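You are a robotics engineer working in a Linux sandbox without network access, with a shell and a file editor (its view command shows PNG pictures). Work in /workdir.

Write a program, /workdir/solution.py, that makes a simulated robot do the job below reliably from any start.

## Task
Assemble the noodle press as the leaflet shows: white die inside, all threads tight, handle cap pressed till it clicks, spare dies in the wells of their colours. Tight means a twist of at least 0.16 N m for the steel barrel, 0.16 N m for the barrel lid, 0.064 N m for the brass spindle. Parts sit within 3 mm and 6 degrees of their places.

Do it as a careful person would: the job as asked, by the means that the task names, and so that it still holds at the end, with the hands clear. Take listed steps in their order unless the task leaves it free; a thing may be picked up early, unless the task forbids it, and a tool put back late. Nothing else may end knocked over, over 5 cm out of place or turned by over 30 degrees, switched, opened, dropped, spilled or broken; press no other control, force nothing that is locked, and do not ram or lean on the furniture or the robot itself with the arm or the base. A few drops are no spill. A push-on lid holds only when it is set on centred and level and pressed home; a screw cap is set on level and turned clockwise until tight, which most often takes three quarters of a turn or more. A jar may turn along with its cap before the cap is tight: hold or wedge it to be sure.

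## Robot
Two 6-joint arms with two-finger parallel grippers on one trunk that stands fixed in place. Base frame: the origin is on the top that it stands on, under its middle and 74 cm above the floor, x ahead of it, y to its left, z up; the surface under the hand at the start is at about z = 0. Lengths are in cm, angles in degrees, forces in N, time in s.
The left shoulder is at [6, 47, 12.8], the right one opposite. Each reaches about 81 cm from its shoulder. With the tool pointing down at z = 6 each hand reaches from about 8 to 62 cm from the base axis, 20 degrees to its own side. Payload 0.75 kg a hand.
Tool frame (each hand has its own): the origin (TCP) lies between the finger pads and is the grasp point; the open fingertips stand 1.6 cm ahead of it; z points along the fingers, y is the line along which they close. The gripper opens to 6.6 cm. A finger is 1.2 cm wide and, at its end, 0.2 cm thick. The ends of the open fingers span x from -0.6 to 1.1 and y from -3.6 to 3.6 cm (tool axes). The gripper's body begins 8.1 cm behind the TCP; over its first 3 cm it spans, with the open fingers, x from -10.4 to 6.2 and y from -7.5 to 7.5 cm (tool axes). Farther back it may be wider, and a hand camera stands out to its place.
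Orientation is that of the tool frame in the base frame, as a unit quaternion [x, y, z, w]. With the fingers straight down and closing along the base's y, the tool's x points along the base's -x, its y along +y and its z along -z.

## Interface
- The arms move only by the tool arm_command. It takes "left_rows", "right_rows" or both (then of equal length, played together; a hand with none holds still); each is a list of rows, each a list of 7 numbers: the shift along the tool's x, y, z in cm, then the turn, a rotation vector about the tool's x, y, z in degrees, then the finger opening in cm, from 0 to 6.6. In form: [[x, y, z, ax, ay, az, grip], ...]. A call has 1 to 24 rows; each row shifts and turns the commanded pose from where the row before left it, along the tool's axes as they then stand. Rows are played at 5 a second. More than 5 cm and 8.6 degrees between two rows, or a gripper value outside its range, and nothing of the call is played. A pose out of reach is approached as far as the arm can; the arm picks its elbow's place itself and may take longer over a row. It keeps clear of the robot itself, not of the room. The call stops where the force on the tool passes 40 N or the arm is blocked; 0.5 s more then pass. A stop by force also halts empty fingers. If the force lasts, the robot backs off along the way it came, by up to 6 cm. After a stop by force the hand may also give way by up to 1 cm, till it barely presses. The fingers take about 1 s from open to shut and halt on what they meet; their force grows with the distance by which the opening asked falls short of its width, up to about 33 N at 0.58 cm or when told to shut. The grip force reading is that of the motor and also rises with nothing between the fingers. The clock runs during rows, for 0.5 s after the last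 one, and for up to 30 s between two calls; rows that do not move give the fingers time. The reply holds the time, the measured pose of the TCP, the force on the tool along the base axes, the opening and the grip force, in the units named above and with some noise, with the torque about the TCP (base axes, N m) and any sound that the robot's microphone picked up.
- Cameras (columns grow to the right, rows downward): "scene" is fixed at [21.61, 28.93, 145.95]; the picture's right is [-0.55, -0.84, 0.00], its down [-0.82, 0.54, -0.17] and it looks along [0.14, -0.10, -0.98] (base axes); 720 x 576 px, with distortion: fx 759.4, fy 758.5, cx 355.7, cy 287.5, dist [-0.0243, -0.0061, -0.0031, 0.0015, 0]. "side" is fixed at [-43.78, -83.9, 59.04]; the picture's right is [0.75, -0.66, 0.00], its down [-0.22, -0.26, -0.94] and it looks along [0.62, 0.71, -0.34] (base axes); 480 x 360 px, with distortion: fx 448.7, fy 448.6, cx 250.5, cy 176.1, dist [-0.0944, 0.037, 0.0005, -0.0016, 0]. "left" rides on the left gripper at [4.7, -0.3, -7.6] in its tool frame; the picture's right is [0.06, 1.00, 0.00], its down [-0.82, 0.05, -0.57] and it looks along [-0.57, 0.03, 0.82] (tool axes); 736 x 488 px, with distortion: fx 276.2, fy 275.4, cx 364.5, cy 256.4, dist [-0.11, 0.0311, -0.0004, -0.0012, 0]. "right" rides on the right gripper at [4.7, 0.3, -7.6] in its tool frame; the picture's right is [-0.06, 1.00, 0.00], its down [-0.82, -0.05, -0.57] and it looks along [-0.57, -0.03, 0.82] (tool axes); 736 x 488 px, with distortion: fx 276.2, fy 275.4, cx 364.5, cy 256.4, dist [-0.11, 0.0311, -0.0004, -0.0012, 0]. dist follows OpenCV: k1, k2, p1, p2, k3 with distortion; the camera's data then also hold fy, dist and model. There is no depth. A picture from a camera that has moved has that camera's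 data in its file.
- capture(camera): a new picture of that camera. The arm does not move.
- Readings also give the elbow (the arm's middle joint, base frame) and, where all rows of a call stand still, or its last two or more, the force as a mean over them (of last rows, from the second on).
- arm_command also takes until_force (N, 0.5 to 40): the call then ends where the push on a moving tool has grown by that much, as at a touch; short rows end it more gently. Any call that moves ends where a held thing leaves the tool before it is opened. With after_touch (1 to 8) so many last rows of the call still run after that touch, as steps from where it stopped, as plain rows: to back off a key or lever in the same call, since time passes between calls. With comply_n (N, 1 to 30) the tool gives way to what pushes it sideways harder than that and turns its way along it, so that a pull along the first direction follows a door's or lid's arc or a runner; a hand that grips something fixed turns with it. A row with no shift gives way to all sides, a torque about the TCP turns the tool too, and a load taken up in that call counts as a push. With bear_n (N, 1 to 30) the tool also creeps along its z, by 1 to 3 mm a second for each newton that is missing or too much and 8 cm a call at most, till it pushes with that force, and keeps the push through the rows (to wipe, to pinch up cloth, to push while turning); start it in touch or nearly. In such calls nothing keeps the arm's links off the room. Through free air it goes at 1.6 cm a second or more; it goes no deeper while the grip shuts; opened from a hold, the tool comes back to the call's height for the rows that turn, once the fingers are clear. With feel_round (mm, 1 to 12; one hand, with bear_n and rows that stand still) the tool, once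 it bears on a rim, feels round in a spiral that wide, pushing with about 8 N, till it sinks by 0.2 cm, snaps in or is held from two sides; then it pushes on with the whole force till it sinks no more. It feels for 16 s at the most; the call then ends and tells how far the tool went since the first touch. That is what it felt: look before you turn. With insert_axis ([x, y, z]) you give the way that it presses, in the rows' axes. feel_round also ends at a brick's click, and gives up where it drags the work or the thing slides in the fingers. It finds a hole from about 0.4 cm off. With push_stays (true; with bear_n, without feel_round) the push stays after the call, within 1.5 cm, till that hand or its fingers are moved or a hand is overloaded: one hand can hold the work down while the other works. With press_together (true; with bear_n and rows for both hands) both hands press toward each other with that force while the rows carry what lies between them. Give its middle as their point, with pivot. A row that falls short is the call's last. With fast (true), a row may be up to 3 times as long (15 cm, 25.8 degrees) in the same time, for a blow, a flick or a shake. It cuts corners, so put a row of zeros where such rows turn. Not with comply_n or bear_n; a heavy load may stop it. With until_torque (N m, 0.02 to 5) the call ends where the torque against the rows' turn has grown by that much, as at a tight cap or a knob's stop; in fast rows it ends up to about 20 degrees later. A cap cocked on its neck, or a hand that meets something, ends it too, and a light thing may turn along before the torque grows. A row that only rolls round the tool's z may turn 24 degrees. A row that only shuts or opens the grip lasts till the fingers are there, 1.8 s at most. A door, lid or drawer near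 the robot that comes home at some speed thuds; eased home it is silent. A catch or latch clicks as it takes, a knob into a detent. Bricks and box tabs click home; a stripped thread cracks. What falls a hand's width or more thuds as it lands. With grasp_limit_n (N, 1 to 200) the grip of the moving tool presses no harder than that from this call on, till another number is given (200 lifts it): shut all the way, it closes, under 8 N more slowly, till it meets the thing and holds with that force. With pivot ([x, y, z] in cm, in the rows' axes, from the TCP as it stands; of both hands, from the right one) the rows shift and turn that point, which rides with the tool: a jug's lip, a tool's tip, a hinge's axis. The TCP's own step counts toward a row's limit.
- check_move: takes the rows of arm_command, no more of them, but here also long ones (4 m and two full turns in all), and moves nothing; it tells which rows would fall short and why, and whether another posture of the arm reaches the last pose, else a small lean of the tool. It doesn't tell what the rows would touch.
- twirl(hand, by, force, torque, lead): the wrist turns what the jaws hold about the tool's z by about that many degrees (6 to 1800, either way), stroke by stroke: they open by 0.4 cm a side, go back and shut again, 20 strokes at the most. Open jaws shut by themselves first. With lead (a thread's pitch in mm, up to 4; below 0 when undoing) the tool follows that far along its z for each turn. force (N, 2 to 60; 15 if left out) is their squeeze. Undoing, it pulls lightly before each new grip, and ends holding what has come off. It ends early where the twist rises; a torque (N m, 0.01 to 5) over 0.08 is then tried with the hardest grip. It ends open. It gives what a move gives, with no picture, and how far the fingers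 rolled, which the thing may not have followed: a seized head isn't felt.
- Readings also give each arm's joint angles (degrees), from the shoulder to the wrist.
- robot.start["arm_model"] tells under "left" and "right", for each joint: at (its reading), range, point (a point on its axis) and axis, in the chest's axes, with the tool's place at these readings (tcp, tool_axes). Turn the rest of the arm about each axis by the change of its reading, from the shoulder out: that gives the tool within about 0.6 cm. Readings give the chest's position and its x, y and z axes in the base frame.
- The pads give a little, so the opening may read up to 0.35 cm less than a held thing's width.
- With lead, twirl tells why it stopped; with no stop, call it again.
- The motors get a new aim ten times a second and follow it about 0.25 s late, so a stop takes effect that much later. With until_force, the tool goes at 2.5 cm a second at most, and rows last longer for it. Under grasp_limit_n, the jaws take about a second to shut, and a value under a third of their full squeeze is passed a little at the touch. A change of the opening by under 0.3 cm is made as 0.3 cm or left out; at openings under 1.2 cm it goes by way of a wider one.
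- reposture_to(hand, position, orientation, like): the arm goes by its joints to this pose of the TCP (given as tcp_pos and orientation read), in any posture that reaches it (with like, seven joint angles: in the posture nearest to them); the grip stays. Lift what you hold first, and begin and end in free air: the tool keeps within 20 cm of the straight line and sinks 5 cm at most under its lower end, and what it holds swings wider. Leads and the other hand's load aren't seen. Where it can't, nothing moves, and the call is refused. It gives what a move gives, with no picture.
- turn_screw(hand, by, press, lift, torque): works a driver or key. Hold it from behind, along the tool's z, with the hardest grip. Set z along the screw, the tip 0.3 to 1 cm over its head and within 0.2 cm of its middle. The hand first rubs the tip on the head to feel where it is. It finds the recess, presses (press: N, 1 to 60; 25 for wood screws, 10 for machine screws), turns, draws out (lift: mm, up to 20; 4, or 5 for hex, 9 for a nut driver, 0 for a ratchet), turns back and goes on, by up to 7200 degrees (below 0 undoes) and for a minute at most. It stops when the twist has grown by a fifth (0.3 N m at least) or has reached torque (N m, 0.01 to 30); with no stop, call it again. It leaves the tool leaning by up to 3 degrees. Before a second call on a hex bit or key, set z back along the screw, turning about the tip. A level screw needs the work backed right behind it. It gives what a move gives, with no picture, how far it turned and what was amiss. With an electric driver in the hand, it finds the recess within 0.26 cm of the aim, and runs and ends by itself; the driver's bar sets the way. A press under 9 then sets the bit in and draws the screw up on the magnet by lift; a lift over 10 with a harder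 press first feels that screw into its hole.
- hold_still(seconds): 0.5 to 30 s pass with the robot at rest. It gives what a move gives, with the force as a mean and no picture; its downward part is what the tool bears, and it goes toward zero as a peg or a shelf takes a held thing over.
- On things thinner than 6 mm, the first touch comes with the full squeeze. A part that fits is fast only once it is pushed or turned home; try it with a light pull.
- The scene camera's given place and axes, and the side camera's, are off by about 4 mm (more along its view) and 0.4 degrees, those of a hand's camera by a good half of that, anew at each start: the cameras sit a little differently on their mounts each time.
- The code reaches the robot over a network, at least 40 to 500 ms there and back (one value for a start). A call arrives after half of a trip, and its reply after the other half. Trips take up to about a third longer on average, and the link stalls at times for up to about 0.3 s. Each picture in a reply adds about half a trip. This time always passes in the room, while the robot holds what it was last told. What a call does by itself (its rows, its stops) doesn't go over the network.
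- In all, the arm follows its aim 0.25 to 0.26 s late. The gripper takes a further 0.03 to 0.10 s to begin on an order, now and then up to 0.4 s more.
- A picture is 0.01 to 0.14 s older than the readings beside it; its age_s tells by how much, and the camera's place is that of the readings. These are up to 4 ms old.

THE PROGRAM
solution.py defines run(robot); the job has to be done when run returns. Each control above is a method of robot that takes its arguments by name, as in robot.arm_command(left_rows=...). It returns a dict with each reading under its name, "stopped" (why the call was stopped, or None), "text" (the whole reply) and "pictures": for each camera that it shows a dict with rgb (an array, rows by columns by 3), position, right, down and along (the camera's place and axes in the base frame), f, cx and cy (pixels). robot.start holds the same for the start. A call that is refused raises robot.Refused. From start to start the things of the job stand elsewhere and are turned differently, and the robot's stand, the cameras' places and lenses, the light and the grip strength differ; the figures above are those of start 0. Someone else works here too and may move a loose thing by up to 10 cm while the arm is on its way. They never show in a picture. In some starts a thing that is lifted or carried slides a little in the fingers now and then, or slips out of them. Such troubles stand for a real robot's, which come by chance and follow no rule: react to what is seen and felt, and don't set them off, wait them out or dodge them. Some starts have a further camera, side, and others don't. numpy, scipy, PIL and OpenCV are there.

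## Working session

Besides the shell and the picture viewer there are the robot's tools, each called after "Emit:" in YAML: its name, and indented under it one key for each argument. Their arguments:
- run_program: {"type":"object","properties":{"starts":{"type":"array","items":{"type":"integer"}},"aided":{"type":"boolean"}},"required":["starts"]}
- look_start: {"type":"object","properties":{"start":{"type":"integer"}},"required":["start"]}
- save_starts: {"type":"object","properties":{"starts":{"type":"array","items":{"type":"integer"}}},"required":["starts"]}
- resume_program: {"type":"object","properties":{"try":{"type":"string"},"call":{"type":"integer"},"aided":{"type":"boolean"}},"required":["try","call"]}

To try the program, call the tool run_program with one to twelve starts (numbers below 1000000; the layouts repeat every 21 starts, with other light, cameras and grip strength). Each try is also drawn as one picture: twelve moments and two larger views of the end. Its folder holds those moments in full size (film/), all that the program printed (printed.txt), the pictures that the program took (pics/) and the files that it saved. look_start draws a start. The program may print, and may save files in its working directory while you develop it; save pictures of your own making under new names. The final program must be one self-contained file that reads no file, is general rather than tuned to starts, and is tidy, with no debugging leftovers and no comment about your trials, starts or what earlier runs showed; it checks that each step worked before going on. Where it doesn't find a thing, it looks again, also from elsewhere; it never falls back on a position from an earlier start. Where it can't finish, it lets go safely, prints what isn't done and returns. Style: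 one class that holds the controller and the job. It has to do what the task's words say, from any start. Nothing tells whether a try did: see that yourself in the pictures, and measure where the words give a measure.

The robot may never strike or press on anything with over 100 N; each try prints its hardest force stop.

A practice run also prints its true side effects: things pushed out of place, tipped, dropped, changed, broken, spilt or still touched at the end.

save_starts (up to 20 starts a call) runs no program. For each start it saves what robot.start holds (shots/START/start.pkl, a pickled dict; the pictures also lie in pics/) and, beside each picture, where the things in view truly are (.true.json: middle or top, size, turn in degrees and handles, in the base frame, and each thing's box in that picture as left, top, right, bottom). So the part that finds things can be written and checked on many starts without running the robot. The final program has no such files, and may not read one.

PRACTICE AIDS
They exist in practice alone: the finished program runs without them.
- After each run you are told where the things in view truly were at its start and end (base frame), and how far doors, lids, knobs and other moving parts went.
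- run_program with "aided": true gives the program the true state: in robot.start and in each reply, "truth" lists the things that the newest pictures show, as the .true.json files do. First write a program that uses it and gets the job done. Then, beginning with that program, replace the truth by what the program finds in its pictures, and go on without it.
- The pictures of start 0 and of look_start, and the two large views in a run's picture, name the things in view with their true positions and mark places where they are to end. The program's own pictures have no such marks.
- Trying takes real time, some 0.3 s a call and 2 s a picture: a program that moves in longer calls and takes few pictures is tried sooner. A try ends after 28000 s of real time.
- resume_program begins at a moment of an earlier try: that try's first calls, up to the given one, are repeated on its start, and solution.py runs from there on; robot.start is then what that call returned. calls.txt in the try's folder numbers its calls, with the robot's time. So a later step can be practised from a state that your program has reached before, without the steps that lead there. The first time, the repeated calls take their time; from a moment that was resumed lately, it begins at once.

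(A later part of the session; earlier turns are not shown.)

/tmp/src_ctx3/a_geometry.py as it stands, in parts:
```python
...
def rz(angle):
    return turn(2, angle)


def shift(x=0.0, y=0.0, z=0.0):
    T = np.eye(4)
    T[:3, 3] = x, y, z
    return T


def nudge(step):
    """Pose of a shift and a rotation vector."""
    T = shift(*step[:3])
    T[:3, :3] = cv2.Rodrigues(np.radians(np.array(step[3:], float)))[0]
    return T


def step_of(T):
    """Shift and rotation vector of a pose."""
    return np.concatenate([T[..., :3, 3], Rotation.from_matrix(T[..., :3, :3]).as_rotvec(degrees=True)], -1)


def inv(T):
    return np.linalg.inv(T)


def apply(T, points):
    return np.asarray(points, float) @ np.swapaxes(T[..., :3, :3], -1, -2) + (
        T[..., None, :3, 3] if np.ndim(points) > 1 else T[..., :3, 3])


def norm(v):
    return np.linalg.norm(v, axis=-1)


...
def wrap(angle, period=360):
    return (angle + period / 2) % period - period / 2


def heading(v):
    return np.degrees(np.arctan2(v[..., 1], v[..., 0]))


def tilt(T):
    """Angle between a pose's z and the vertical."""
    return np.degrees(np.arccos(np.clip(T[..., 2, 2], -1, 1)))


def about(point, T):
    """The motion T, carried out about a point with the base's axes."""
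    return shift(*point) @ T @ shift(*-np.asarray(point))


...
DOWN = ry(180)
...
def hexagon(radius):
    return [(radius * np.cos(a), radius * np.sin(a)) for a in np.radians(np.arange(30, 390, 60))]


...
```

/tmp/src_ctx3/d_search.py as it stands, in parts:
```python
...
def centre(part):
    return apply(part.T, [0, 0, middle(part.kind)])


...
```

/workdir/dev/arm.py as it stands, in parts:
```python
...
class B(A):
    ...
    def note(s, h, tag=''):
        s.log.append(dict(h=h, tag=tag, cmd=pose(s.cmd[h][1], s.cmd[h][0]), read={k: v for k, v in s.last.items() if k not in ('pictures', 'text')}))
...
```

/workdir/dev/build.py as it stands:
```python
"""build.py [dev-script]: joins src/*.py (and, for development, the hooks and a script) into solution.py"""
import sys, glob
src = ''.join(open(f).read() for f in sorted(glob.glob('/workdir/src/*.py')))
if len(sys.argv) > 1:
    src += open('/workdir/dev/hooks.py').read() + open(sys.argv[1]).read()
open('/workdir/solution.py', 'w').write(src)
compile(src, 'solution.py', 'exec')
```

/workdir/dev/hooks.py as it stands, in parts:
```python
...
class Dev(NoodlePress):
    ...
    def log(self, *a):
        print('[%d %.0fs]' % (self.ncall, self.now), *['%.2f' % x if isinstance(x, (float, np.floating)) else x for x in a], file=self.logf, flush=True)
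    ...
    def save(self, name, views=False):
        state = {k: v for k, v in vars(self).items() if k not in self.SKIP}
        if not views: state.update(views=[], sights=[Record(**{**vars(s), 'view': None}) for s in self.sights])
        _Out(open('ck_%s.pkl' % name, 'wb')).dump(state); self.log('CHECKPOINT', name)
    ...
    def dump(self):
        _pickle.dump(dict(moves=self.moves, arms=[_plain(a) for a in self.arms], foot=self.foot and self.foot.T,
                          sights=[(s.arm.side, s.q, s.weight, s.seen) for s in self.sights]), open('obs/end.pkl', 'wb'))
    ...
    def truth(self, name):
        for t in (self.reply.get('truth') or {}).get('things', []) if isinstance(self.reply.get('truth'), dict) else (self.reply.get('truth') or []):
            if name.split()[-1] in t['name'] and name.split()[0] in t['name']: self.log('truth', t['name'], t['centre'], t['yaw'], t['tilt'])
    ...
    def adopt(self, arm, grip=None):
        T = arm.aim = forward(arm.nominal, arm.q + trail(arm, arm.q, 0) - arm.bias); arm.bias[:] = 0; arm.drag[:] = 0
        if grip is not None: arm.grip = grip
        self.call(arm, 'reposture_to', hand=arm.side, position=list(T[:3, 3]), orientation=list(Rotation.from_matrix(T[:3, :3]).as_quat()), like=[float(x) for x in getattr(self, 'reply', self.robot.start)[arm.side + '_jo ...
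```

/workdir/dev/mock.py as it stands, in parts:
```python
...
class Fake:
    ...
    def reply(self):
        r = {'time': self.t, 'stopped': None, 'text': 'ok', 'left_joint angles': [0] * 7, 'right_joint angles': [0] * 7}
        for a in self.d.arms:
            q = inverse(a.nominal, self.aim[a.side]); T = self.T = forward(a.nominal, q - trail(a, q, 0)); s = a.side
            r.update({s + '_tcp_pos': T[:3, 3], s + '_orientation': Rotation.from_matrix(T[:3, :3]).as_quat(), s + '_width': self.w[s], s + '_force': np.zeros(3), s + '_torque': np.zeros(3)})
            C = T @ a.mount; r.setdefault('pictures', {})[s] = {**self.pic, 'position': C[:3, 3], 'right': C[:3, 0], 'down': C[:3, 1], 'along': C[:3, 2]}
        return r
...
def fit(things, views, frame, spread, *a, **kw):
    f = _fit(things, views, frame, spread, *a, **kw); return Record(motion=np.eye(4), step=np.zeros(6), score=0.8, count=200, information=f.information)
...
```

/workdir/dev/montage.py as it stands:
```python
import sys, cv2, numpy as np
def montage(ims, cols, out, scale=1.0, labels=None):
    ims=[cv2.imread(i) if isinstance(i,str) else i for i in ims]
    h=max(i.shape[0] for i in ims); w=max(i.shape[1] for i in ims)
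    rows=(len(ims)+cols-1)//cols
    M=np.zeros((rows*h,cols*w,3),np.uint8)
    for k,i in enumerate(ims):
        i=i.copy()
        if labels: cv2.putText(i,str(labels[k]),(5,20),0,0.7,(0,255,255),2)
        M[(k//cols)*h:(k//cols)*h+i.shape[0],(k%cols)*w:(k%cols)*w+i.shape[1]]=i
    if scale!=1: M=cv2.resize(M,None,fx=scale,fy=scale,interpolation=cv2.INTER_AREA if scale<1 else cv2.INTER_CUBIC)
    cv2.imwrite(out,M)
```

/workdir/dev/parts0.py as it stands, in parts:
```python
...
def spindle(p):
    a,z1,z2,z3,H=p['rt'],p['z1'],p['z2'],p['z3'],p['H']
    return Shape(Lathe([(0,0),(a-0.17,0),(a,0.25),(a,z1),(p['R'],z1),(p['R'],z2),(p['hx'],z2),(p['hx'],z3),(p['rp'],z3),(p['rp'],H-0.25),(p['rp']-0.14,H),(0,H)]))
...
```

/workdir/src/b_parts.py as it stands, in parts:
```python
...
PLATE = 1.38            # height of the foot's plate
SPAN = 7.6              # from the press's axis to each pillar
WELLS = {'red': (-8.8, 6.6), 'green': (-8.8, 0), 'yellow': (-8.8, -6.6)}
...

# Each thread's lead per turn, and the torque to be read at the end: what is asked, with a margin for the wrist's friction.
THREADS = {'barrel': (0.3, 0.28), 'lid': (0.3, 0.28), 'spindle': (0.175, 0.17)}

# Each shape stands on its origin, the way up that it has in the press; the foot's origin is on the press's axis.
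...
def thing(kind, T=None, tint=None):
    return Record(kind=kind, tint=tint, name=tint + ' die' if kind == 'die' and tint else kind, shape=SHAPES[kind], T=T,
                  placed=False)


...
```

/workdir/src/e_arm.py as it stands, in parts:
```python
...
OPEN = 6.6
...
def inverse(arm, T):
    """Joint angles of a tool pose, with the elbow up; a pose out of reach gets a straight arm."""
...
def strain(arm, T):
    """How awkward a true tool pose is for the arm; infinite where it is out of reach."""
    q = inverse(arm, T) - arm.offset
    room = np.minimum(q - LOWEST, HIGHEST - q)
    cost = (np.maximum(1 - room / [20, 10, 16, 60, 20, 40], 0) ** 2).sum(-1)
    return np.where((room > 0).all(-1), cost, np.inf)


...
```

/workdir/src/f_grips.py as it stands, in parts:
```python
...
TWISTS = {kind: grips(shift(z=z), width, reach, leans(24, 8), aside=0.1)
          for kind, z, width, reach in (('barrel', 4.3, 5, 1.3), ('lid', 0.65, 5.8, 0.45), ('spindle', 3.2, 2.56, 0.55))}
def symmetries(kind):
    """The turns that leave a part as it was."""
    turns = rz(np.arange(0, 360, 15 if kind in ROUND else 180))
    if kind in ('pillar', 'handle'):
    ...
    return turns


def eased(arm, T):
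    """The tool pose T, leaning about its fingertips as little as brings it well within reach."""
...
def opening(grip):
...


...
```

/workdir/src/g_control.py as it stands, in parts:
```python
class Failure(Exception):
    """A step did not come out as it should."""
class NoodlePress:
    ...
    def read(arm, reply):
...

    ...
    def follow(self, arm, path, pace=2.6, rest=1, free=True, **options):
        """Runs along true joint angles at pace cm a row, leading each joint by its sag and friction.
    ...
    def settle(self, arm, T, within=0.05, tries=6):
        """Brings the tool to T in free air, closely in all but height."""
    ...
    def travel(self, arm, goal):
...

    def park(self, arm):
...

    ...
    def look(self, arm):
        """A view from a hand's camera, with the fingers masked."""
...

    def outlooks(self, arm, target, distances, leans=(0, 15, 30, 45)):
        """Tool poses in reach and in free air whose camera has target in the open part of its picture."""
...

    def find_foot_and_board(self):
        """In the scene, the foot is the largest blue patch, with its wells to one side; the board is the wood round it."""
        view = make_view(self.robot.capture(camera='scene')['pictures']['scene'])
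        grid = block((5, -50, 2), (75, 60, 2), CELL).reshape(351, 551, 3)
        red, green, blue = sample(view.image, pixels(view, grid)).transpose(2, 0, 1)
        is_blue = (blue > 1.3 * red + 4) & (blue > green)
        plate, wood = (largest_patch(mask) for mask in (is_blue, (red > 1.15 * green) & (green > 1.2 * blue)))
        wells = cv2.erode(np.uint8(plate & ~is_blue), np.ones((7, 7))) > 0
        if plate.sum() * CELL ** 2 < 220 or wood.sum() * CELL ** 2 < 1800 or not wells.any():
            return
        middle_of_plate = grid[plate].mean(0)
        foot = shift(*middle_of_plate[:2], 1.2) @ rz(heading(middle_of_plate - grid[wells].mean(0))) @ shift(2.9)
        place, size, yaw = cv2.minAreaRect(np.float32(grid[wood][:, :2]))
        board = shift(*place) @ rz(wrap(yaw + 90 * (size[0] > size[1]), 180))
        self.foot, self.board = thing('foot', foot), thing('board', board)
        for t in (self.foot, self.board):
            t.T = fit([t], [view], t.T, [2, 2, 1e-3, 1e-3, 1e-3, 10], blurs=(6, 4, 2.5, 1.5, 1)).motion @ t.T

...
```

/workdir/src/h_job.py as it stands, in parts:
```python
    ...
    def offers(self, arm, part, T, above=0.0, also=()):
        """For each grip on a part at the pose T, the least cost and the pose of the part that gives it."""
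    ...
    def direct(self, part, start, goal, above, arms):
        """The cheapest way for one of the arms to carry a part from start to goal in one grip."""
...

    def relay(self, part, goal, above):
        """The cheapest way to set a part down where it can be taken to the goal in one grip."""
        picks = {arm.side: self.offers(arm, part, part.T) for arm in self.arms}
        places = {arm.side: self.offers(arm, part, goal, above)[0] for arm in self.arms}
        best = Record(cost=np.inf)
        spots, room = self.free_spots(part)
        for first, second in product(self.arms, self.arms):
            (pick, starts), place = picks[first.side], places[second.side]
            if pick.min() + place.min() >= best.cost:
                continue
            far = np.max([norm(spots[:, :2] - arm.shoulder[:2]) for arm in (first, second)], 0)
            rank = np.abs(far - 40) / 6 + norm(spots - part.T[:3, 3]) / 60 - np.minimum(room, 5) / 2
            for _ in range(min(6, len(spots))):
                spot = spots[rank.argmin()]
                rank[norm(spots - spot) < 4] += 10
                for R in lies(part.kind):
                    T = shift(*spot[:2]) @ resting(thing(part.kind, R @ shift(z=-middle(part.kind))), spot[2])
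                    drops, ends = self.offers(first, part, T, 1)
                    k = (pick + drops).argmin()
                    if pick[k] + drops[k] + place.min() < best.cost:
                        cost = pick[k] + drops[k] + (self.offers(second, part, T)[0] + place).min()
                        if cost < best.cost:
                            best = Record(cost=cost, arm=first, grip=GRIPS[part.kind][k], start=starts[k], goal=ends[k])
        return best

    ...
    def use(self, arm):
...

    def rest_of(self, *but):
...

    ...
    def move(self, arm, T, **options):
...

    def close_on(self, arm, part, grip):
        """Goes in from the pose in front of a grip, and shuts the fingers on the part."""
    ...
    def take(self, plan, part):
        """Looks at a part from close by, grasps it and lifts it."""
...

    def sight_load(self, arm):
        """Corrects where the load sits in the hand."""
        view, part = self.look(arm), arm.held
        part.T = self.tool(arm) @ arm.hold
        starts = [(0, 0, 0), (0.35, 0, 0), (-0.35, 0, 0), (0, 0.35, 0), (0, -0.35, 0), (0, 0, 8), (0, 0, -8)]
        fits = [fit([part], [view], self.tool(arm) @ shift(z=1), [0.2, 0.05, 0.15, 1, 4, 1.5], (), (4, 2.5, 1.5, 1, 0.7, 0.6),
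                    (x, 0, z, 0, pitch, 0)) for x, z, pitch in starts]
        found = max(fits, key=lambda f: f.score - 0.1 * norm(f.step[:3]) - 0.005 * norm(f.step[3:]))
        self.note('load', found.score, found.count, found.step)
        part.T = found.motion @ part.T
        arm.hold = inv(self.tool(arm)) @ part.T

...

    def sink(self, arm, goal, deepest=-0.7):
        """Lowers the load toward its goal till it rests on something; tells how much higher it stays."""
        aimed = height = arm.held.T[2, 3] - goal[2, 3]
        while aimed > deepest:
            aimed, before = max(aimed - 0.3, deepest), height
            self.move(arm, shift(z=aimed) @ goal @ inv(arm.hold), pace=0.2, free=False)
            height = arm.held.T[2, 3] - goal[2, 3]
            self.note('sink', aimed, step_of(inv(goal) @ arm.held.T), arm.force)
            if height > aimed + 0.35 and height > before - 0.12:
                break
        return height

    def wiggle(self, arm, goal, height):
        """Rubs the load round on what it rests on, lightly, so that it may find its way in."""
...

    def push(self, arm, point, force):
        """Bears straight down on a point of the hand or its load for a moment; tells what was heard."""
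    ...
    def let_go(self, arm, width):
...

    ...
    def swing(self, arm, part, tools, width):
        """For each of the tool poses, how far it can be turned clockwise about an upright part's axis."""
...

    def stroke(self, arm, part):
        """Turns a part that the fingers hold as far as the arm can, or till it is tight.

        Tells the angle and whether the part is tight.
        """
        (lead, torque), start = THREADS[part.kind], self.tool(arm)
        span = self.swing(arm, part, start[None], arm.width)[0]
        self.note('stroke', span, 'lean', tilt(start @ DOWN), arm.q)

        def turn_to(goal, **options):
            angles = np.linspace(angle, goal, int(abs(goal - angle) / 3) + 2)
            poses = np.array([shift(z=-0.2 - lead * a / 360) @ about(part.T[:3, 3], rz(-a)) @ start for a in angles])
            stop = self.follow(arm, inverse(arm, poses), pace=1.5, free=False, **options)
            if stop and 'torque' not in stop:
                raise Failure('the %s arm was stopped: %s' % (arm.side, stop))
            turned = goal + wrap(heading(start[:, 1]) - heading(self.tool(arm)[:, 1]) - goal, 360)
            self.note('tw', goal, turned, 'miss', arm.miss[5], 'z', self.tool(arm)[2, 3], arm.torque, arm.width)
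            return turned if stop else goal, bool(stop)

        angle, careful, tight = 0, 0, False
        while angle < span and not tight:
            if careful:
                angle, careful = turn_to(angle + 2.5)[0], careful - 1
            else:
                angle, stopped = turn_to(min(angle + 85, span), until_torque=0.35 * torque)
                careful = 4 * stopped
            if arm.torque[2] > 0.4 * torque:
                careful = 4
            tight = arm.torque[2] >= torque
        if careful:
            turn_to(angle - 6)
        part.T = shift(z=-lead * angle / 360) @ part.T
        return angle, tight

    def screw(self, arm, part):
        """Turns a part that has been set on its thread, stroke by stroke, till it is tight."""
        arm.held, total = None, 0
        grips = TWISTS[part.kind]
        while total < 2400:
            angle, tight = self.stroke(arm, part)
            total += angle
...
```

```bash
cd /workdir && cat dev/off.py dev/show.py dev/crop.py dev/mock.py; ls runs/020_start9 runs/020_start9/obs
```

```text
"""offline helpers: the sources plus loading of logged views"""
import glob, pickle, sys, time
exec(''.join(open(f).read() for f in sorted(glob.glob('/workdir/src/*.py')) + ['/workdir/dev/hooks.py']))
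sys.path.insert(0, '/workdir/dev')
from montage import montage
np.set_printoptions(linewidth=200, suppress=True, precision=2)
def rundir(run, start=None): return sorted(glob.glob('/workdir/runs/%03d_start%s' % (run, '*' if start is None else start)))[0]
def obs(d, k):
    o = pickle.load(open('%s/obs/%03d.pkl' % (d, k), 'rb')); o['pic']['rgb'] = cv2.imdecode(o['pic']['rgb'], 1)
    v = make_view(o['pic']); v.T = o['T']; v.free = cv2.imdecode(o['free'], 0); v.o = Record(**o); v.rgb = o['pic']['rgb']; v.number = k; v.q = o['q']
    return v
def allobs(d, tag=None):
    out = []
    for f in sorted(glob.glob(d + '/obs/[0-9][0-9][0-9].pkl')):
        if tag is None or pickle.load(open(f, 'rb'))['tag'].startswith(tag): out.append(obs(d, int(f[-7:-4])))
    return out
def end(d): return pickle.load(open(d + '/obs/end.pkl', 'rb'))
def known(v, *names): return [thing(k, T, n) for n, k, T in v.o.things if T is not None and (not names or n in names or k in names)]
def draw(v, things=(), hiders=(), box=None, size=None, mask=True, gain=1.0, spacing=4):
    img = np.clip(v.rgb[:, :, ::-1] * gain, 0, 255).astype(np.uint8).copy()
    if mask: cv2.drawContours(img, cv2.findContours(1 - v.free, cv2.RETR_LIST, cv2.CHAIN_APPROX_SIMPLE)[0], -1, (255, 0, 255), 1)
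    uv = outline(v, things, hiders, spacing)[1] if things else np.zeros((0, 2))
    A = np.eye(3)[:2]
    if size:
        if box is None: box = (*(uv.min(0) + uv.max(0)) / 2, np.ptp(uv, axis=0).max() * 0.65 + 6) if len(uv) else (368, 244, 368)
        z = size / 2 / box[2]; A = np.array([[z, 0, size / 2 - z * box[0]], [0, z, size / 2 - z * box[1]]])
        img = cv2.warpAffine(img, A, (size, size), flags=cv2.INTER_CUBIC)
    for u in uv @ A[:, :2].T + A[:, 2]: cv2.circle(img, tuple((u * 16).round().astype(int).tolist()), 13, (0, 255, 0), -1, cv2.LINE_AA, 4)
    return img
def restored(run, start, name='stock'): return Dev(None, '%s/ck_%s.pkl' % (rundir(run, start), name), log=False)
"""show.py RUN START [-s size] [-b u,v,half] [-n] views... : crops of logged views with the model overlay"""
from off import *
import argparse
p=argparse.ArgumentParser(); p.add_argument('run',type=int); p.add_argument('start'); p.add_argument('views',type=int,nargs='+'); p.add_argument('-s',type=int,default=400); p.add_argument('-b',default='368,170,170'); p.add_argument('-n',action='store_true'); p.add_argument('-c',type=int,default=3); p.add_argument('-g',type=float,default=1.2)
a=p.parse_args(); d=rundir(a.run,a.start); tiles=[]
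for k in a.views:
    v=obs(d,k); T=[] if a.n else [t for t in known(v) if t.kind!='board' and norm(t.T[:3,3]-v.T[:3,3])<30]
    img=draw(v,T,box=tuple(map(float,a.b.split(','))),size=a.s,mask=False,gain=a.g,spacing=5); cv2.putText(img,str(k),(4,16),0,.6,(0,0,255),2); tiles.append(img)
while len(tiles)%a.c: tiles.append(0*tiles[0])
cv2.imwrite('/workdir/out/m.png',np.vstack([np.hstack(tiles[i:i+a.c]) for i in range(0,len(tiles),a.c)]))
"""crop.py RUN START tag-or-views name [-s size] [-n]: crops round a part in logged views"""
exec(open('/workdir/dev/off.py').read())
import argparse
p=argparse.ArgumentParser(); p.add_argument('run',type=int); p.add_argument('start'); p.add_argument('tag'); p.add_argument('name'); p.add_argument('-s',type=int,default=300); p.add_argument('-n',action='store_true'); p.add_argument('-c',type=int,default=4); p.add_argument('-g',type=float,default=1.1); p.add_argument('-r',type=float,default=0)
a=p.parse_args(); d=rundir(a.run,a.start); tiles=[]
for v in ([obs(d,int(k)) for k in a.tag.split(',')] if a.tag[0].isdigit() else allobs(d,a.tag)):
    t=known(v,a.name)[0]; c=centre(t); r=(a.r or 1.15*norm(apply(t.T,corners(t))-c).max())*276/norm(v.T[:3,3]-c)
    img=draw(v,[] if a.n else [t],box=(*pixels(v,c),r),size=a.s,mask=False,gain=a.g,spacing=3); cv2.putText(img,str(v.number),(4,16),0,.6,(0,0,255),2); tiles.append(img)
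while len(tiles)%a.c: tiles.append(0*tiles[0])
cv2.imwrite('/workdir/out/m.png',np.vstack([np.hstack(tiles[i:i+a.c]) for i in range(0,len(tiles),a.c)]))
"""mock.py RUN START CK script: runs a dev script against a perfect, contact-free fake robot, to catch coding errors"""
exec(open("/workdir/dev/off.py").read())
import os
class Fake:
    Refused = ValueError
    def __init__(self, d, pic):
        self.aim = {a.side: a.aim.copy() for a in d.arms}; self.w = {a.side: a.width for a in d.arms}; self.d = d; self.t = 0; self.pic = pic; self.start = self.reply()
    def reply(self):
        r = {'time': self.t, 'stopped': None, 'text': 'ok', 'left_joint angles': [0] * 7, 'right_joint angles': [0] * 7}
        for a in self.d.arms:
            q = inverse(a.nominal, self.aim[a.side]); T = self.T = forward(a.nominal, q - trail(a, q, 0)); s = a.side
            r.update({s + '_tcp_pos': T[:3, 3], s + '_orientation': Rotation.from_matrix(T[:3, :3]).as_quat(), s + '_width': self.w[s], s + '_force': np.zeros(3), s + '_torque': np.zeros(3)})
            C = T @ a.mount; r.setdefault('pictures', {})[s] = {**self.pic, 'position': C[:3, 3], 'right': C[:3, 0], 'down': C[:3, 1], 'along': C[:3, 2]}
        return r
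    def arm_command(self, **kw):
        for s in ('left', 'right'):
            for row in kw.get(s + '_rows', []): self.aim[s] = self.aim[s] @ nudge(row[:6]); self.w[s] = row[6] or WIDTH[0]; self.t += 0.2
        self.t += 0.7; return self.reply()
    def __getattr__(self, name): return lambda **kw: self.reply()
os.makedirs('/tmp/mock', exist_ok=True); os.chdir('/tmp/mock')
d0 = restored(int(sys.argv[1]), sys.argv[2], sys.argv[3]); pic = obs(rundir(12, 9), 40).o.pic
WIDTH = [1]; _close = NoodlePress.close_on
def close_on(self, arm, part, grip):
    WIDTH[0] = grip.width; return _close(self, arm, part, grip)
NoodlePress.close_on = close_on
_fit = fit
def fit(things, views, frame, spread, *a, **kw):
    f = _fit(things, views, frame, spread, *a, **kw); return Record(motion=np.eye(4), step=np.zeros(6), score=0.8, count=200, information=f.information)
exec(open('/workdir/' + sys.argv[4]).read()); run(Fake(d0, pic))
runs/020_start9:
calls.txt
ck_s8.pkl
film
film.png
log.txt
obs
pics
printed.txt
solution.py

runs/020_start9/obs:
137.pkl
138.pkl
139.pkl
140.pkl
141.pkl
142.pkl
end.pkl
```

```bash
cd /workdir && sed -n '/barrel/,$p' runs/016_start9/log.txt | grep -v "view\|sink" | cut -c1-110 | awk '/tw /{n++} {print}' | grep -n "" | awk -F: '{print}' | grep -B14 "CHECKPOINT s5\|CHECKPOINT s7" | head -60
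```

```text
1:[338 682s] truth steel barrel [42.0, 8.8, 12.4] -12.00 0
2:[338 682s] truth barrel lid [22.5, 2.7, 2.4] 83.00 0
3:[338 682s] truth press bridge [42.0, 8.8, 9.3] 90.00 0
4:[341 686s] CHECKPOINT s5
--
60:[420 858s] stroke 300 lean 0.49 [ -46.41   46.41   38.04   -1.26   94.17 -133.76]
61:[421 860s] tw 620 miss 0.10 z 16.67 [0.03 0.08 0.02] [ 1.4 -2.1 -0.3] 5.80
62:[422 863s] tw 640 miss -0.09 z 16.82 [-0.07 -0.12  0.09] [-3.3  4.3  0.1] 5.80
63:[423 865s] tw 660 miss 0.02 z 16.63 [ 0.23  0.13 -0.02] [ 3.5 -3.5  5.6] 5.80
64:[424 868s] tw 680 miss 0.07 z 16.62 [0.38 0.15 0.  ] [ 2.2 -2.2  1.4] 5.80
65:[425 870s] tw 700 miss 0.28 z 16.61 [-0.05 -0.03  0.04] [ 0.4 -0.8 -0.8] 5.80
66:[426 873s] tw 720 miss 0.19 z 16.73 [-0.12 -0.06  0.09] [-0.8  2.2 -1.1] 5.80
67:[427 875s] tw 740 miss 0.56 z 16.78 [ 0.   -0.01  0.18] [ 0.2 -0.9  1.3] 5.74
68:[428 877s] tw 742 miss 0.90 z 16.76 [-0.02  0.02  0.23] [ 0.3 -1.8  0.8] 5.72
69:[429 878s] tw 744 miss 1.41 z 16.75 [0.1  0.17 0.32] [ 2.9 -4.4  7.4] 5.72
70:[430 880s] back -0.09 [-0.13 -0.11  0.08]
71:[432 881s] truth barrel lid [42.1, 8.8, 15.6] -145.00 0
72:[432 881s] truth press bridge [42.1, 8.8, 9.3] 90.00 0
73:[435 885s] truth barrel lid [42.1, 8.8, 15.6] -145.00 0
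74:[435 885s] CHECKPOINT s7
```

```bash
cd /workdir/dev && python3 show.py 20 9 139 140 141 -n -s 480 -b 368,190,120 && echo ok
```

```text
ok
```

View /workdir/out/m.png

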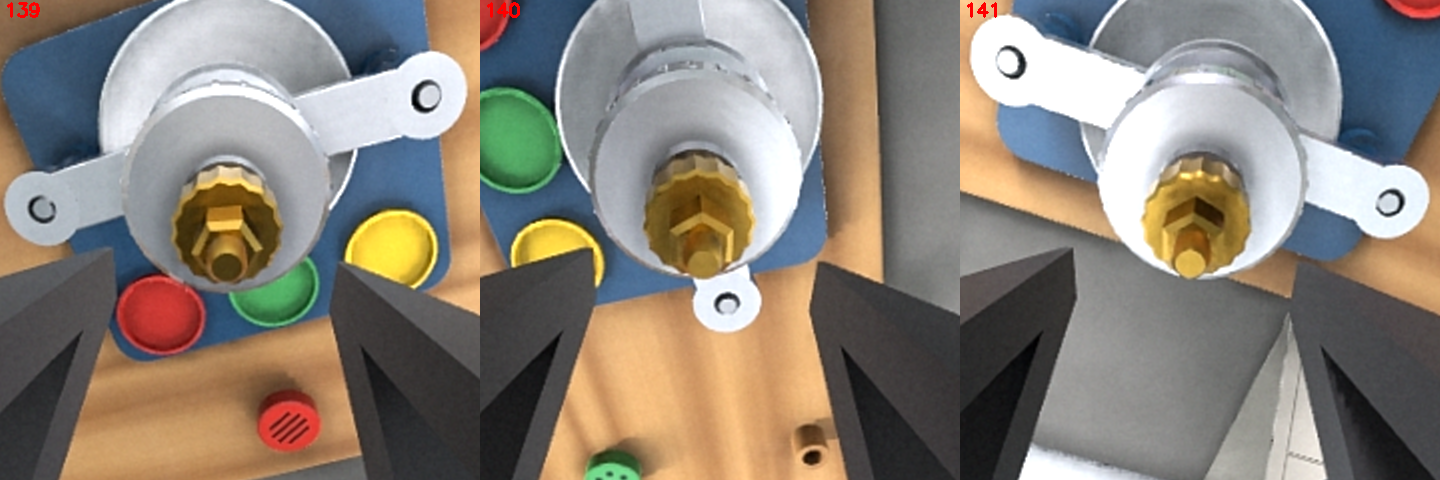

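```bash
cd /workdir && cp -r src /tmp/src_ctx4
python3 - <<'E'
import re
p='/workdir/src/b_parts.py'; s=open(p).read()
s=s.replace("""# Each thread's lead per turn, and the torque to be read at the end: what is asked, with a margin for the wrist's friction.
THREADS = {'barrel': (0.3, 0.28), 'lid': (0.3, 0.28), 'spindle': (0.175, 0.17)}
""","""# Each thread's lead, its turns, and the torque to be read at the end: what is asked and a margin for the wrist's friction.
THREADS = {'barrel': (0.3, 2, 0.28), 'lid': (0.3, 2, 0.28), 'spindle': (0.15, 6, 0.18)}

# The leaflet's steps: a part, what carries it, its place on that, and how far it is lowered into the place.
STEPS = [('bowl', 'foot', shift(z=PLATE), 0.4),
         ('pillar', 'foot', shift(0, -SPAN, 1.47), 1.2),
         ('pillar', 'foot', shift(0, SPAN, 1.47), 1.2),
         ('bridge', 'foot', shift(z=7.17) @ rz(90), 1.2),
         ('white die', 'bridge', shift(z=1.05), 0.7),
         ('barrel', 'bridge', shift(z=1.07), 1.6),
         ('piston', 'bridge', shift(z=2.66), 4.2),
         ('lid', 'bridge', shift(z=6.06), 0.85),
         ('spindle', 'bridge', shift(z=6.63), 1.75),
         ('handle', 'bridge', shift(z=10.43), 2.05),
         ('cap', 'bridge', shift(z=11.63), 0.85),
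         *((tint + ' die', 'foot', shift(*xy, 1.44), 0.4) for tint, xy in WELLS.items())]
""")
open(p,'w').write(s)

p='/workdir/src/h_job.py'; s=open(p).read()
s=s.replace("def relay(self, part, goal, above):","def relay(self, part, goal, above, arms):")
s=s.replace("places = {arm.side: self.offers(arm, part, goal, above)[0] for arm in self.arms}","places = {arm.side: self.offers(arm, part, goal, above)[0] for arm in arms}")
s=s.replace("for first, second in product(self.arms, self.arms):","for first, second in product(self.arms, arms):")
a=s.index("    def sight_load(self, arm):"); b=s.index("    def sink(self")
s=s[:a]+'''    def sight_load(self, arm, view):
        """Corrects where the load sits in the hand."""
        part = arm.held
        part.T = self.tool(arm) @ arm.hold
        starts = [(0, 0, 0), (0.35, 0, 0), (-0.35, 0, 0), (0, 0.35, 0), (0, -0.35, 0), (0, 0, 8), (0, 0, -8)]
        fits = [fit([part], [view], self.tool(arm) @ shift(z=1), [0.2, 0.05, 0.15, 1, 4, 1.5], (), (4, 2.5, 1.5, 1, 0.7, 0.6),
                    (x, 0, z, 0, pitch, 0)) for x, z, pitch in starts]
        found = max(fits, key=lambda f: f.score - 0.1 * norm(f.step[:3]) - 0.005 * norm(f.step[3:]))
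        self.note('load', found.score, found.count, found.step)
        part.T = found.motion @ part.T
        arm.hold = inv(self.tool(arm)) @ part.T

    def sight_carrier(self, carrier, view):
        """Corrects the place of the foot or the bridge, with all that it carries; tells by how much."""
        group = [carrier, *(p for p in self.parts if p.placed and p.carrier is carrier)]
        found = fit(group, [view], carrier.T, [0.25, 0.25, 0.03, 0.1, 0.1, 1], self.rest_of(*group))
        self.note('carrier', carrier.name, found.score, found.count, found.step)
        if found.score < 0.45 or found.count < 60:
            return np.eye(4)
        motion = carrier.T @ nudge(found.step * [1, 1, 0, 0, 0, 1]) @ inv(carrier.T)
        for t in group:
            t.T = motion @ t.T
        return motion

    def hover(self, arm, goal, height, carrier=None):
        """Brings the load that high over its goal, and corrects by sight; tells where the goal then is."""
        self.travel(arm, eased(arm, shift(z=height + 0.8) @ goal @ inv(arm.hold)))
        view = self.look(arm)
        self.sight_load(arm, view)
        if carrier:
            goal = self.sight_carrier(carrier, view) @ goal
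        tool = shift(z=height) @ goal @ inv(arm.hold)
        self.move(arm, tool, pace=0.5)
        self.settle(arm, tool)
        self.note('over', step_of(inv(goal) @ arm.held.T), 'lean', tilt(tool @ DOWN))
        return goal

'''+s[b:]
a=s.index("    def stroke(self, arm, part):")
s=s[:a]+'''    def stroke(self, arm, part):
        """Turns a part that the fingers hold as far as the arm can, or till it is tight.

        Tells the angle and whether the part is tight.
        """
        (lead, _, torque), start = THREADS[part.kind], self.tool(arm)
        span = self.swing(arm, part, start[None], arm.width)[0]
        self.note('stroke', span, 'lean', tilt(start @ DOWN), arm.q)

        def turn_to(goal, **options):
            angles = np.linspace(angle, goal, int(abs(goal - angle) / 3) + 2)
            poses = np.array([shift(z=-0.2 - lead * a / 360) @ about(part.T[:3, 3], rz(-a)) @ start for a in angles])
            stop = self.follow(arm, inverse(arm, poses), pace=1.5, free=False, **options)
            if stop and 'torque' not in stop:
                raise Failure('the %s arm was stopped: %s' % (arm.side, stop))
            turned = goal + wrap(heading(start[:, 1]) - heading(self.tool(arm)[:, 1]) - goal, 360)
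            self.note('tw', goal, turned, 'miss', arm.miss[5], 'z', self.tool(arm)[2, 3], arm.torque, arm.width)
            return turned if stop else goal, bool(stop)

        angle, careful, tight = 0, 0, False
        while angle < span and not tight:
            if careful:
                angle, careful = turn_to(angle + (1.5 if arm.torque[2] > 0.6 * torque else 2.5))[0], careful - 1
            else:
                angle, stopped = turn_to(min(angle + 85, span), until_torque=0.1)
                careful = 3 * stopped
            if arm.torque[2] > 0.1:
                careful = 3
            tight = arm.torque[2] >= torque
        part.T = shift(z=-lead * angle / 360) @ part.T
        return angle, tight

    def screw(self, arm, part, goal):
        """Turns a part that has been set on its thread, stroke by stroke, till it is tight."""
        arm.held, total = None, 0
        grips = TWISTS[part.kind]
        while total < 360 * THREADS[part.kind][1] + 700:
            angle, tight = self.stroke(arm, part)
            total += angle
            self.let_go(arm, opening(grips[0]))
            if tight:
                self.note('tight', total)
                return
            poses = shift(z=max(part.T[2, 3] - goal[2, 3], 0)) @ goal @ symmetries(part.kind)
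            tools = np.vstack([poses @ grip.T for grip in grips])
            k = (self.swing(arm, part, tools, arm.grip) - 2 * tilt(tools @ DOWN)).argmax()
            part.T = poses[k % len(poses)]
            self.travel(arm, eased(arm, tools[k] @ shift(z=-4.5)))
            self.close_on(arm, part, grips[k // len(poses)])
        raise Failure('the %s does not get tight' % part.name)

    def hexagon_turn(self, spindle):
        """The turn, as near as can be to the bridge's, at which the handle fits the spindle's hexagon."""
        views = self.inspect(self.left, apply(spindle.T, [0, 0, 4.4]), 3)
        level = shift(*spindle.T[:3, 3]) @ rz(heading(spindle.carrier.T[:, 0]))
        fits = {a: fit([thing('hexagon', level @ rz(a))], views, level @ shift(z=4.4), [0.1, 0.1, 0.1, 0.3, 0.3, 3],
                       blurs=(1.5, 1, 0.7, 0.6)) for a in range(-30, 30, 6)}
        self.note('hex', np.array([f.score for f in fits.values()]))
        best = max(fits, key=lambda a: fits[a].score)
        self.note('hex', best, fits[best].step)
        return rz(wrap(best + fits[best].step[5], 60))

    # ------------------------------------------------------------ the job

    def put_down(self, arm, goal):
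        part = arm.held
        self.hover(arm, goal, 0.5)
        self.sink(arm, goal)
        self.let_go(arm, min(arm.width + 1.6, OPEN))
        part.T = shift(*(part.T - goal)[:2, 3]) @ goal

    def fetch(self, part, goal, above):
        """Takes a part so that it can be set at the goal, by way of another place if no grip serves both ends well."""
        arms = self.arms if part.name in [tint + ' die' for tint in WELLS] else [self.left]
        plan = self.direct(part, part.T, goal, above, arms)
        self.note('direct', part.name, plan.cost)
        if plan.cost > 1.6:
            relay = self.relay(part, goal, above, arms)
            self.note('relay', relay.cost, relay.cost < 99 and (relay.arm.side, relay.goal[:3, 3]))
            if relay.cost + 0.3 < plan.cost:
                self.take(relay, part)
                self.put_down(relay.arm, relay.goal)
                plan = self.direct(part, part.T, goal, above, arms)
        if not np.isfinite(plan.cost):
            raise Failure('there is no way to grasp the %s' % part.name)
        self.take(plan, part)
        return plan

    def set_in(self, arm, goal, depth):
        """Lowers the load into its place; tells where that was seen to be."""
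        for _ in range(3):
            goal = self.hover(arm, goal, depth + 0.4, arm.held.carrier)
            height = self.sink(arm, goal)
            if height > 0.3:
                self.wiggle(arm, goal, height)
                height = self.sink(arm, goal)
            self.note('in', height)
            if height <= 0.3:
                return goal
            self.move(arm, eased(arm, shift(z=depth + 1) @ goal @ inv(arm.hold)), free=False)
        raise Failure('the %s does not go into its place' % arm.held.name)
'''
open(p,'w').write(s)

p='/workdir/src/g_control.py'; s=open(p).read()
s=s.replace('''    def find_foot_and_board(self):''','''    def inspect(self, arm, point, count):
        """Views of a point from close by and from unlike sides."""
        self.use(arm)
        poses, views = self.outlooks(arm, point, (14, 17), (0, 15, 30)), []
        if not len(poses):
            raise Failure('the %s camera cannot get near' % arm.side)
        eyes = apply(poses, arm.mount[:3, 3])
        merit = -norm(eyes - point) / 2 - 3 * strain(arm, poses) - tilt(poses @ DOWN) / 15
        for _ in range(count):
            apart = np.min([np.full(len(eyes), 9), *(norm(eyes - view.T[:3, 3]) for view in views)], 0)
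            self.travel(arm, poses[(merit + apart - norm(inverse(arm, poses) - arm.q) / 100).argmax()])
            views.append(self.look(arm))
        return views

    def find_foot_and_board(self):''')
open(p,'w').write(s)
E
cat > dev/x9.py <<'E'
def run(robot):
    d = Dev(robot, '/workdir/runs/020_start9/ck_s8.pkl'); d.tag = 'job'; arm, R = d.arms; d.ncall = 843
    try:
        d.adopt(R); d.adopt(arm, 0); arm.held = None
        d.let_go(arm, 4); d.look(arm); d.truth('brass spindle'); d.truth('press bridge')
        todo = list(d.parts); d.order = []
        for name, carrier, place, depth in STEPS:
            p = next(p for p in todo if p.name == name); todo = [t for t in todo if t is not p]
            p.carrier, p.place, p.depth = (d.foot if carrier == 'foot' else d.part('bridge')), place, depth; d.order.append(p)
        for p in d.order[:9]: p.placed = True; p.T = p.carrier.T @ p.place
        for p in d.parts:
            if p.kind == 'holder': p.carrier = None
        handle, cap = d.order[9:11]
        handle.place = handle.place @ d.hexagon_turn(d.order[8]); d.save('hex')
        plan = d.fetch(handle, handle.carrier.T @ handle.place, handle.depth + 0.4); d.save('handle_held')
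        goal = d.set_in(plan.arm, plan.goal, handle.depth); d.let_go(arm, opening(plan.grip)); d.look(arm); d.truth('cross handle')
        handle.placed = True; handle.T = goal; d.save('s9')
        plan = d.fetch(cap, cap.carrier.T @ cap.place, cap.depth + 0.4); d.save('cap_held')
        goal = d.hover(arm, plan.goal, cap.depth + 0.4, cap.carrier); h = d.sink(arm, goal); d.look(arm); d.truth('handle cap'); d.save('cap_on')
        for f in (6, 12, 18, 24, 30):
            d.push(arm, centre(cap), f); d.log('push', f, step_of(inv(goal) @ cap.T), arm.force, arm.width, d.reply['text'][-200:].replace('\n', ' / ') if f == 6 else '', [k for k in d.reply if 'left' not in k and 'right' not in k])
            d.look(arm); d.truth('handle cap')
        d.let_go(arm, opening(plan.grip)); d.look(arm); d.truth('handle cap'); cap.placed = True; cap.T = goal; d.save('s10')
        for p in d.order[11:]:
            plan = d.fetch(p, p.carrier.T @ p.place, p.depth + 0.4)
            goal = d.set_in(plan.arm, plan.goal, p.depth); d.let_go(plan.arm, opening(plan.grip)); d.look(plan.arm); d.truth(p.name); p.placed = True; p.T = goal
        for a in d.arms: d.park(a)
    except Exception: d.log(_tb.format_exc()); print('FAILED')
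    finally:
        d.dump(); print('real %.0f robot %.0f calls %d' % (_time.time() - d.t0, d.now, d.ncall))
E
cd dev && time python3 mock.py 20 9 s8 dev/x9.py; grep -v "sink\|view" /tmp/mock/log.txt | cut -c1-160 | head -40
```

```text
real 10 robot 311 calls 1015
[855 14s] hex [0.8 0.8 0.8 0.8 0.8 0.8 0.8 0.8 0.8 0.8]
[855 14s] hex -30 [0. 0. 0. 0. 0. 0.]
[855 14s] CHECKPOINT hex
[855 14s] direct handle inf
[855 14s] relay 0.53 ('right', array([24. , -6. ,  1.2]))
[858 22s] take handle right lean 0.49 0.80 200 [0. 0. 0. 0. 0. 0.]
[861 27s] grip handle 0.00 [-0.01  0.    0.    0.   -0.01  0.  ]
[864 33s] load 0.80 200 [0. 0. 0. 0. 0. 0.]
[865 35s] over [ 0.    0.    0.5  -0.   -0.01 -0.  ] lean 0.01
[877 58s] take handle left lean 15.00 0.80 200 [0. 0. 0. 0. 0. 0.]
[880 64s] grip handle 0.00 [ 0.09  0.03 -0.08 -0.05  0.09  0.09]
[881 66s] CHECKPOINT handle_held
[884 73s] load 0.80 200 [0. 0. 0. 0. 0. 0.]
[884 73s] carrier bridge 0.80 200 [0. 0. 0. 0. 0. 0.]
[885 74s] over [ 0.02 -0.02  2.4   0.06 -0.11  0.1 ] lean 15.09
[896 91s] in -0.74
[900 95s] CHECKPOINT s9
[900 95s] direct cap inf
[900 95s] relay 0.44 ('right', array([24. ,  0. ,  1.2]))
[903 103s] take cap right lean 0.90 0.80 200 [0. 0. 0. 0. 0. 0.]
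[906 109s] grip cap 0 [-0.  0.  0. -0.  0. -0.]
[909 115s] load 0.80 200 [0. 0. 0. 0. 0. 0.]
[910 116s] over [-0.01 -0.    0.5  -0.   -0.    0.  ] lean 0.00
[920 138s] take cap left lean 15.00 0.80 200 [0. 0. 0. 0. 0. 0.]
[923 143s] grip cap 0 [ 0.06  0.02 -0.06 -0.04  0.13  0.07]
[924 146s] CHECKPOINT cap_held
[927 156s] load 0.80 200 [0. 0. 0. 0. 0. 0.]
[927 156s] carrier bridge 0.80 200 [0. 0. 0. 0. 0. 0.]
[928 158s] over [-0.05 -0.01  1.26  0.1   0.07  0.18] lean 15.13
[936 168s] CHECKPOINT cap_on
[937 170s] push 6 [ 0.76  0.13 -3.04 -2.05 -2.96 -0.07] [0. 0. 0.] 2 ok ['time', 'stopped', 'text', 'pictures']
[939 172s] push 12 [ 2.14  0.23 -6.27 -4.79 -7.58 -0.34] [0. 0. 0.] 2  ['time', 'stopped', 'text', 'pictures']
[941 174s] push 18 [  3.74   0.34 -10.19  -7.69 -12.63  -0.62] [0. 0. 0.] 2  ['time', 'stopped', 'text', 'pictures']
[943 176s] push 24 [  5.27   0.13 -14.71 -11.15 -17.2   -0.71] [0. 0. 0.] 2  ['time', 'stopped', 'text', 'pictures']
[945 178s] push 30 [  6.54  -0.47 -19.81 -14.92 -20.66  -0.71] [0. 0. 0.] 2  ['time', 'stopped', 'text', 'pictures']
[950 183s] CHECKPOINT s10
[950 183s] direct red die 0.00
[952 188s] take red die left lean 0.69 0.80 200 [0. 0. 0. 0. 0. 0.]
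[955 193s] grip red die 0.00 [-0.01 -0.02 -0.    0.04 -0.03  0.1 ]
[958 200s] load 0.80 200 [0. 0. 0. 0. 0. 0.]
real	0m10.414s
user	0m11.489s
sys	0m0.178s
```

```bash
cd /workdir && python3 dev/build.py dev/x9.py
```

```text
(no output)
```

Emit:
resume_program:
  try: "020_start9"
  call: 843
  aided: true

```text
start 9: the program ran to its end; ended at 2142 s after 183 calls; force stops 0; side effects: none; picture: runs/021_start9/film.png
truly, at the start (base frame, cm): noodle bowl middle [40.6, 27.3, 3.3], turned 174.0 degrees; steel pillar middle [31.5, 24.8, 4.7], turned -90.0 degrees; steel pillar middle [48.5, 40.6, 4.7], turned -15.0 degrees; press bridge middle [36.7, 44.1, 2.1], turned 52.0 degrees; white noodle die middle [16.8, 36.2, 1.7], turned 122.0 degrees; red noodle die middle [23.0, 10.3, 2.0], turned -58.0 degrees; green noodle die middle [30.6, -15.8, 2.0], turned 24.0 degrees; yellow noodle die middle [49.8, -7.0, 2.0], turned -173.0 degrees; orange piston middle [25.9, 31.3, 3.1], turned -89.0 degrees; cross handle middle [26.3, -23.0, 1.8], turned -167.0 degrees; steel barrel middle [19.5, 23.0, 4.1], turned 172.0 degrees; barrel lid middle [22.5, 2.7, 2.4], turned 83.0 degrees; brass spindle middle [34.5, -5.2, 2.5], turned -7.0 degrees; handle cap middle [36.6, -24.0, 2.0], turned -180.0 degrees; pastry board middle [34.5, 8.8, 1.7], turned -90.0 degrees; press foot middle [39.1, 8.8, 2.6], turned -90.0 degrees
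truly, at the end (base frame, cm): noodle bowl middle [42.1, 8.7, 4.7], turned 95.0 degrees; steel pillar middle [41.5, 16.4, 6.3], turned -35.0 degrees; steel pillar middle [41.5, 1.1, 6.3], turned 39.0 degrees; press bridge middle [40.8, 8.7, 9.4], turned 90.0 degrees; red noodle die middle [33.4, 15.5, 3.4], turned -154.0 degrees; green noodle die middle [33.4, 8.8, 3.4], turned -113.0 degrees; yellow noodle die middle [33.4, 2.2, 3.4], turned 89.0 degrees; cross handle middle [38.1, 8.7, 19.2], turned -77.0 degrees; steel barrel middle [40.0, 8.7, 12.4], turned -12.0 degrees; barrel lid middle [39.2, 8.7, 15.5], turned -144.0 degrees; brass spindle middle [38.6, 8.7, 17.7], turned -133.0 degrees; handle cap middle [37.8, 8.7, 20.6], turned -17.0 degrees; yellow t-shirt middle [31.6, -41.2, 1.2], its own corners (two of the hem, then the upper outer ends) [[19.1, -34.1, 0.2], [20.4, -33.8, 1.2], [29.2, -42.2, 1.6], [29.7, -43.8, 0.5]], the middle of its top edge [21.8, -48.3, 0.9], 25% lying open; noodle press leaflet middle [61.9, 38.8, 13.3], turned -90.0 degrees; pastry board middle [34.5, 8.8, 1.7], turned -90.0 degrees; press foot middle [39.2, 8.8, 2.6], turned -90.0 degrees
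real 378 robot 2142 calls 1026
```

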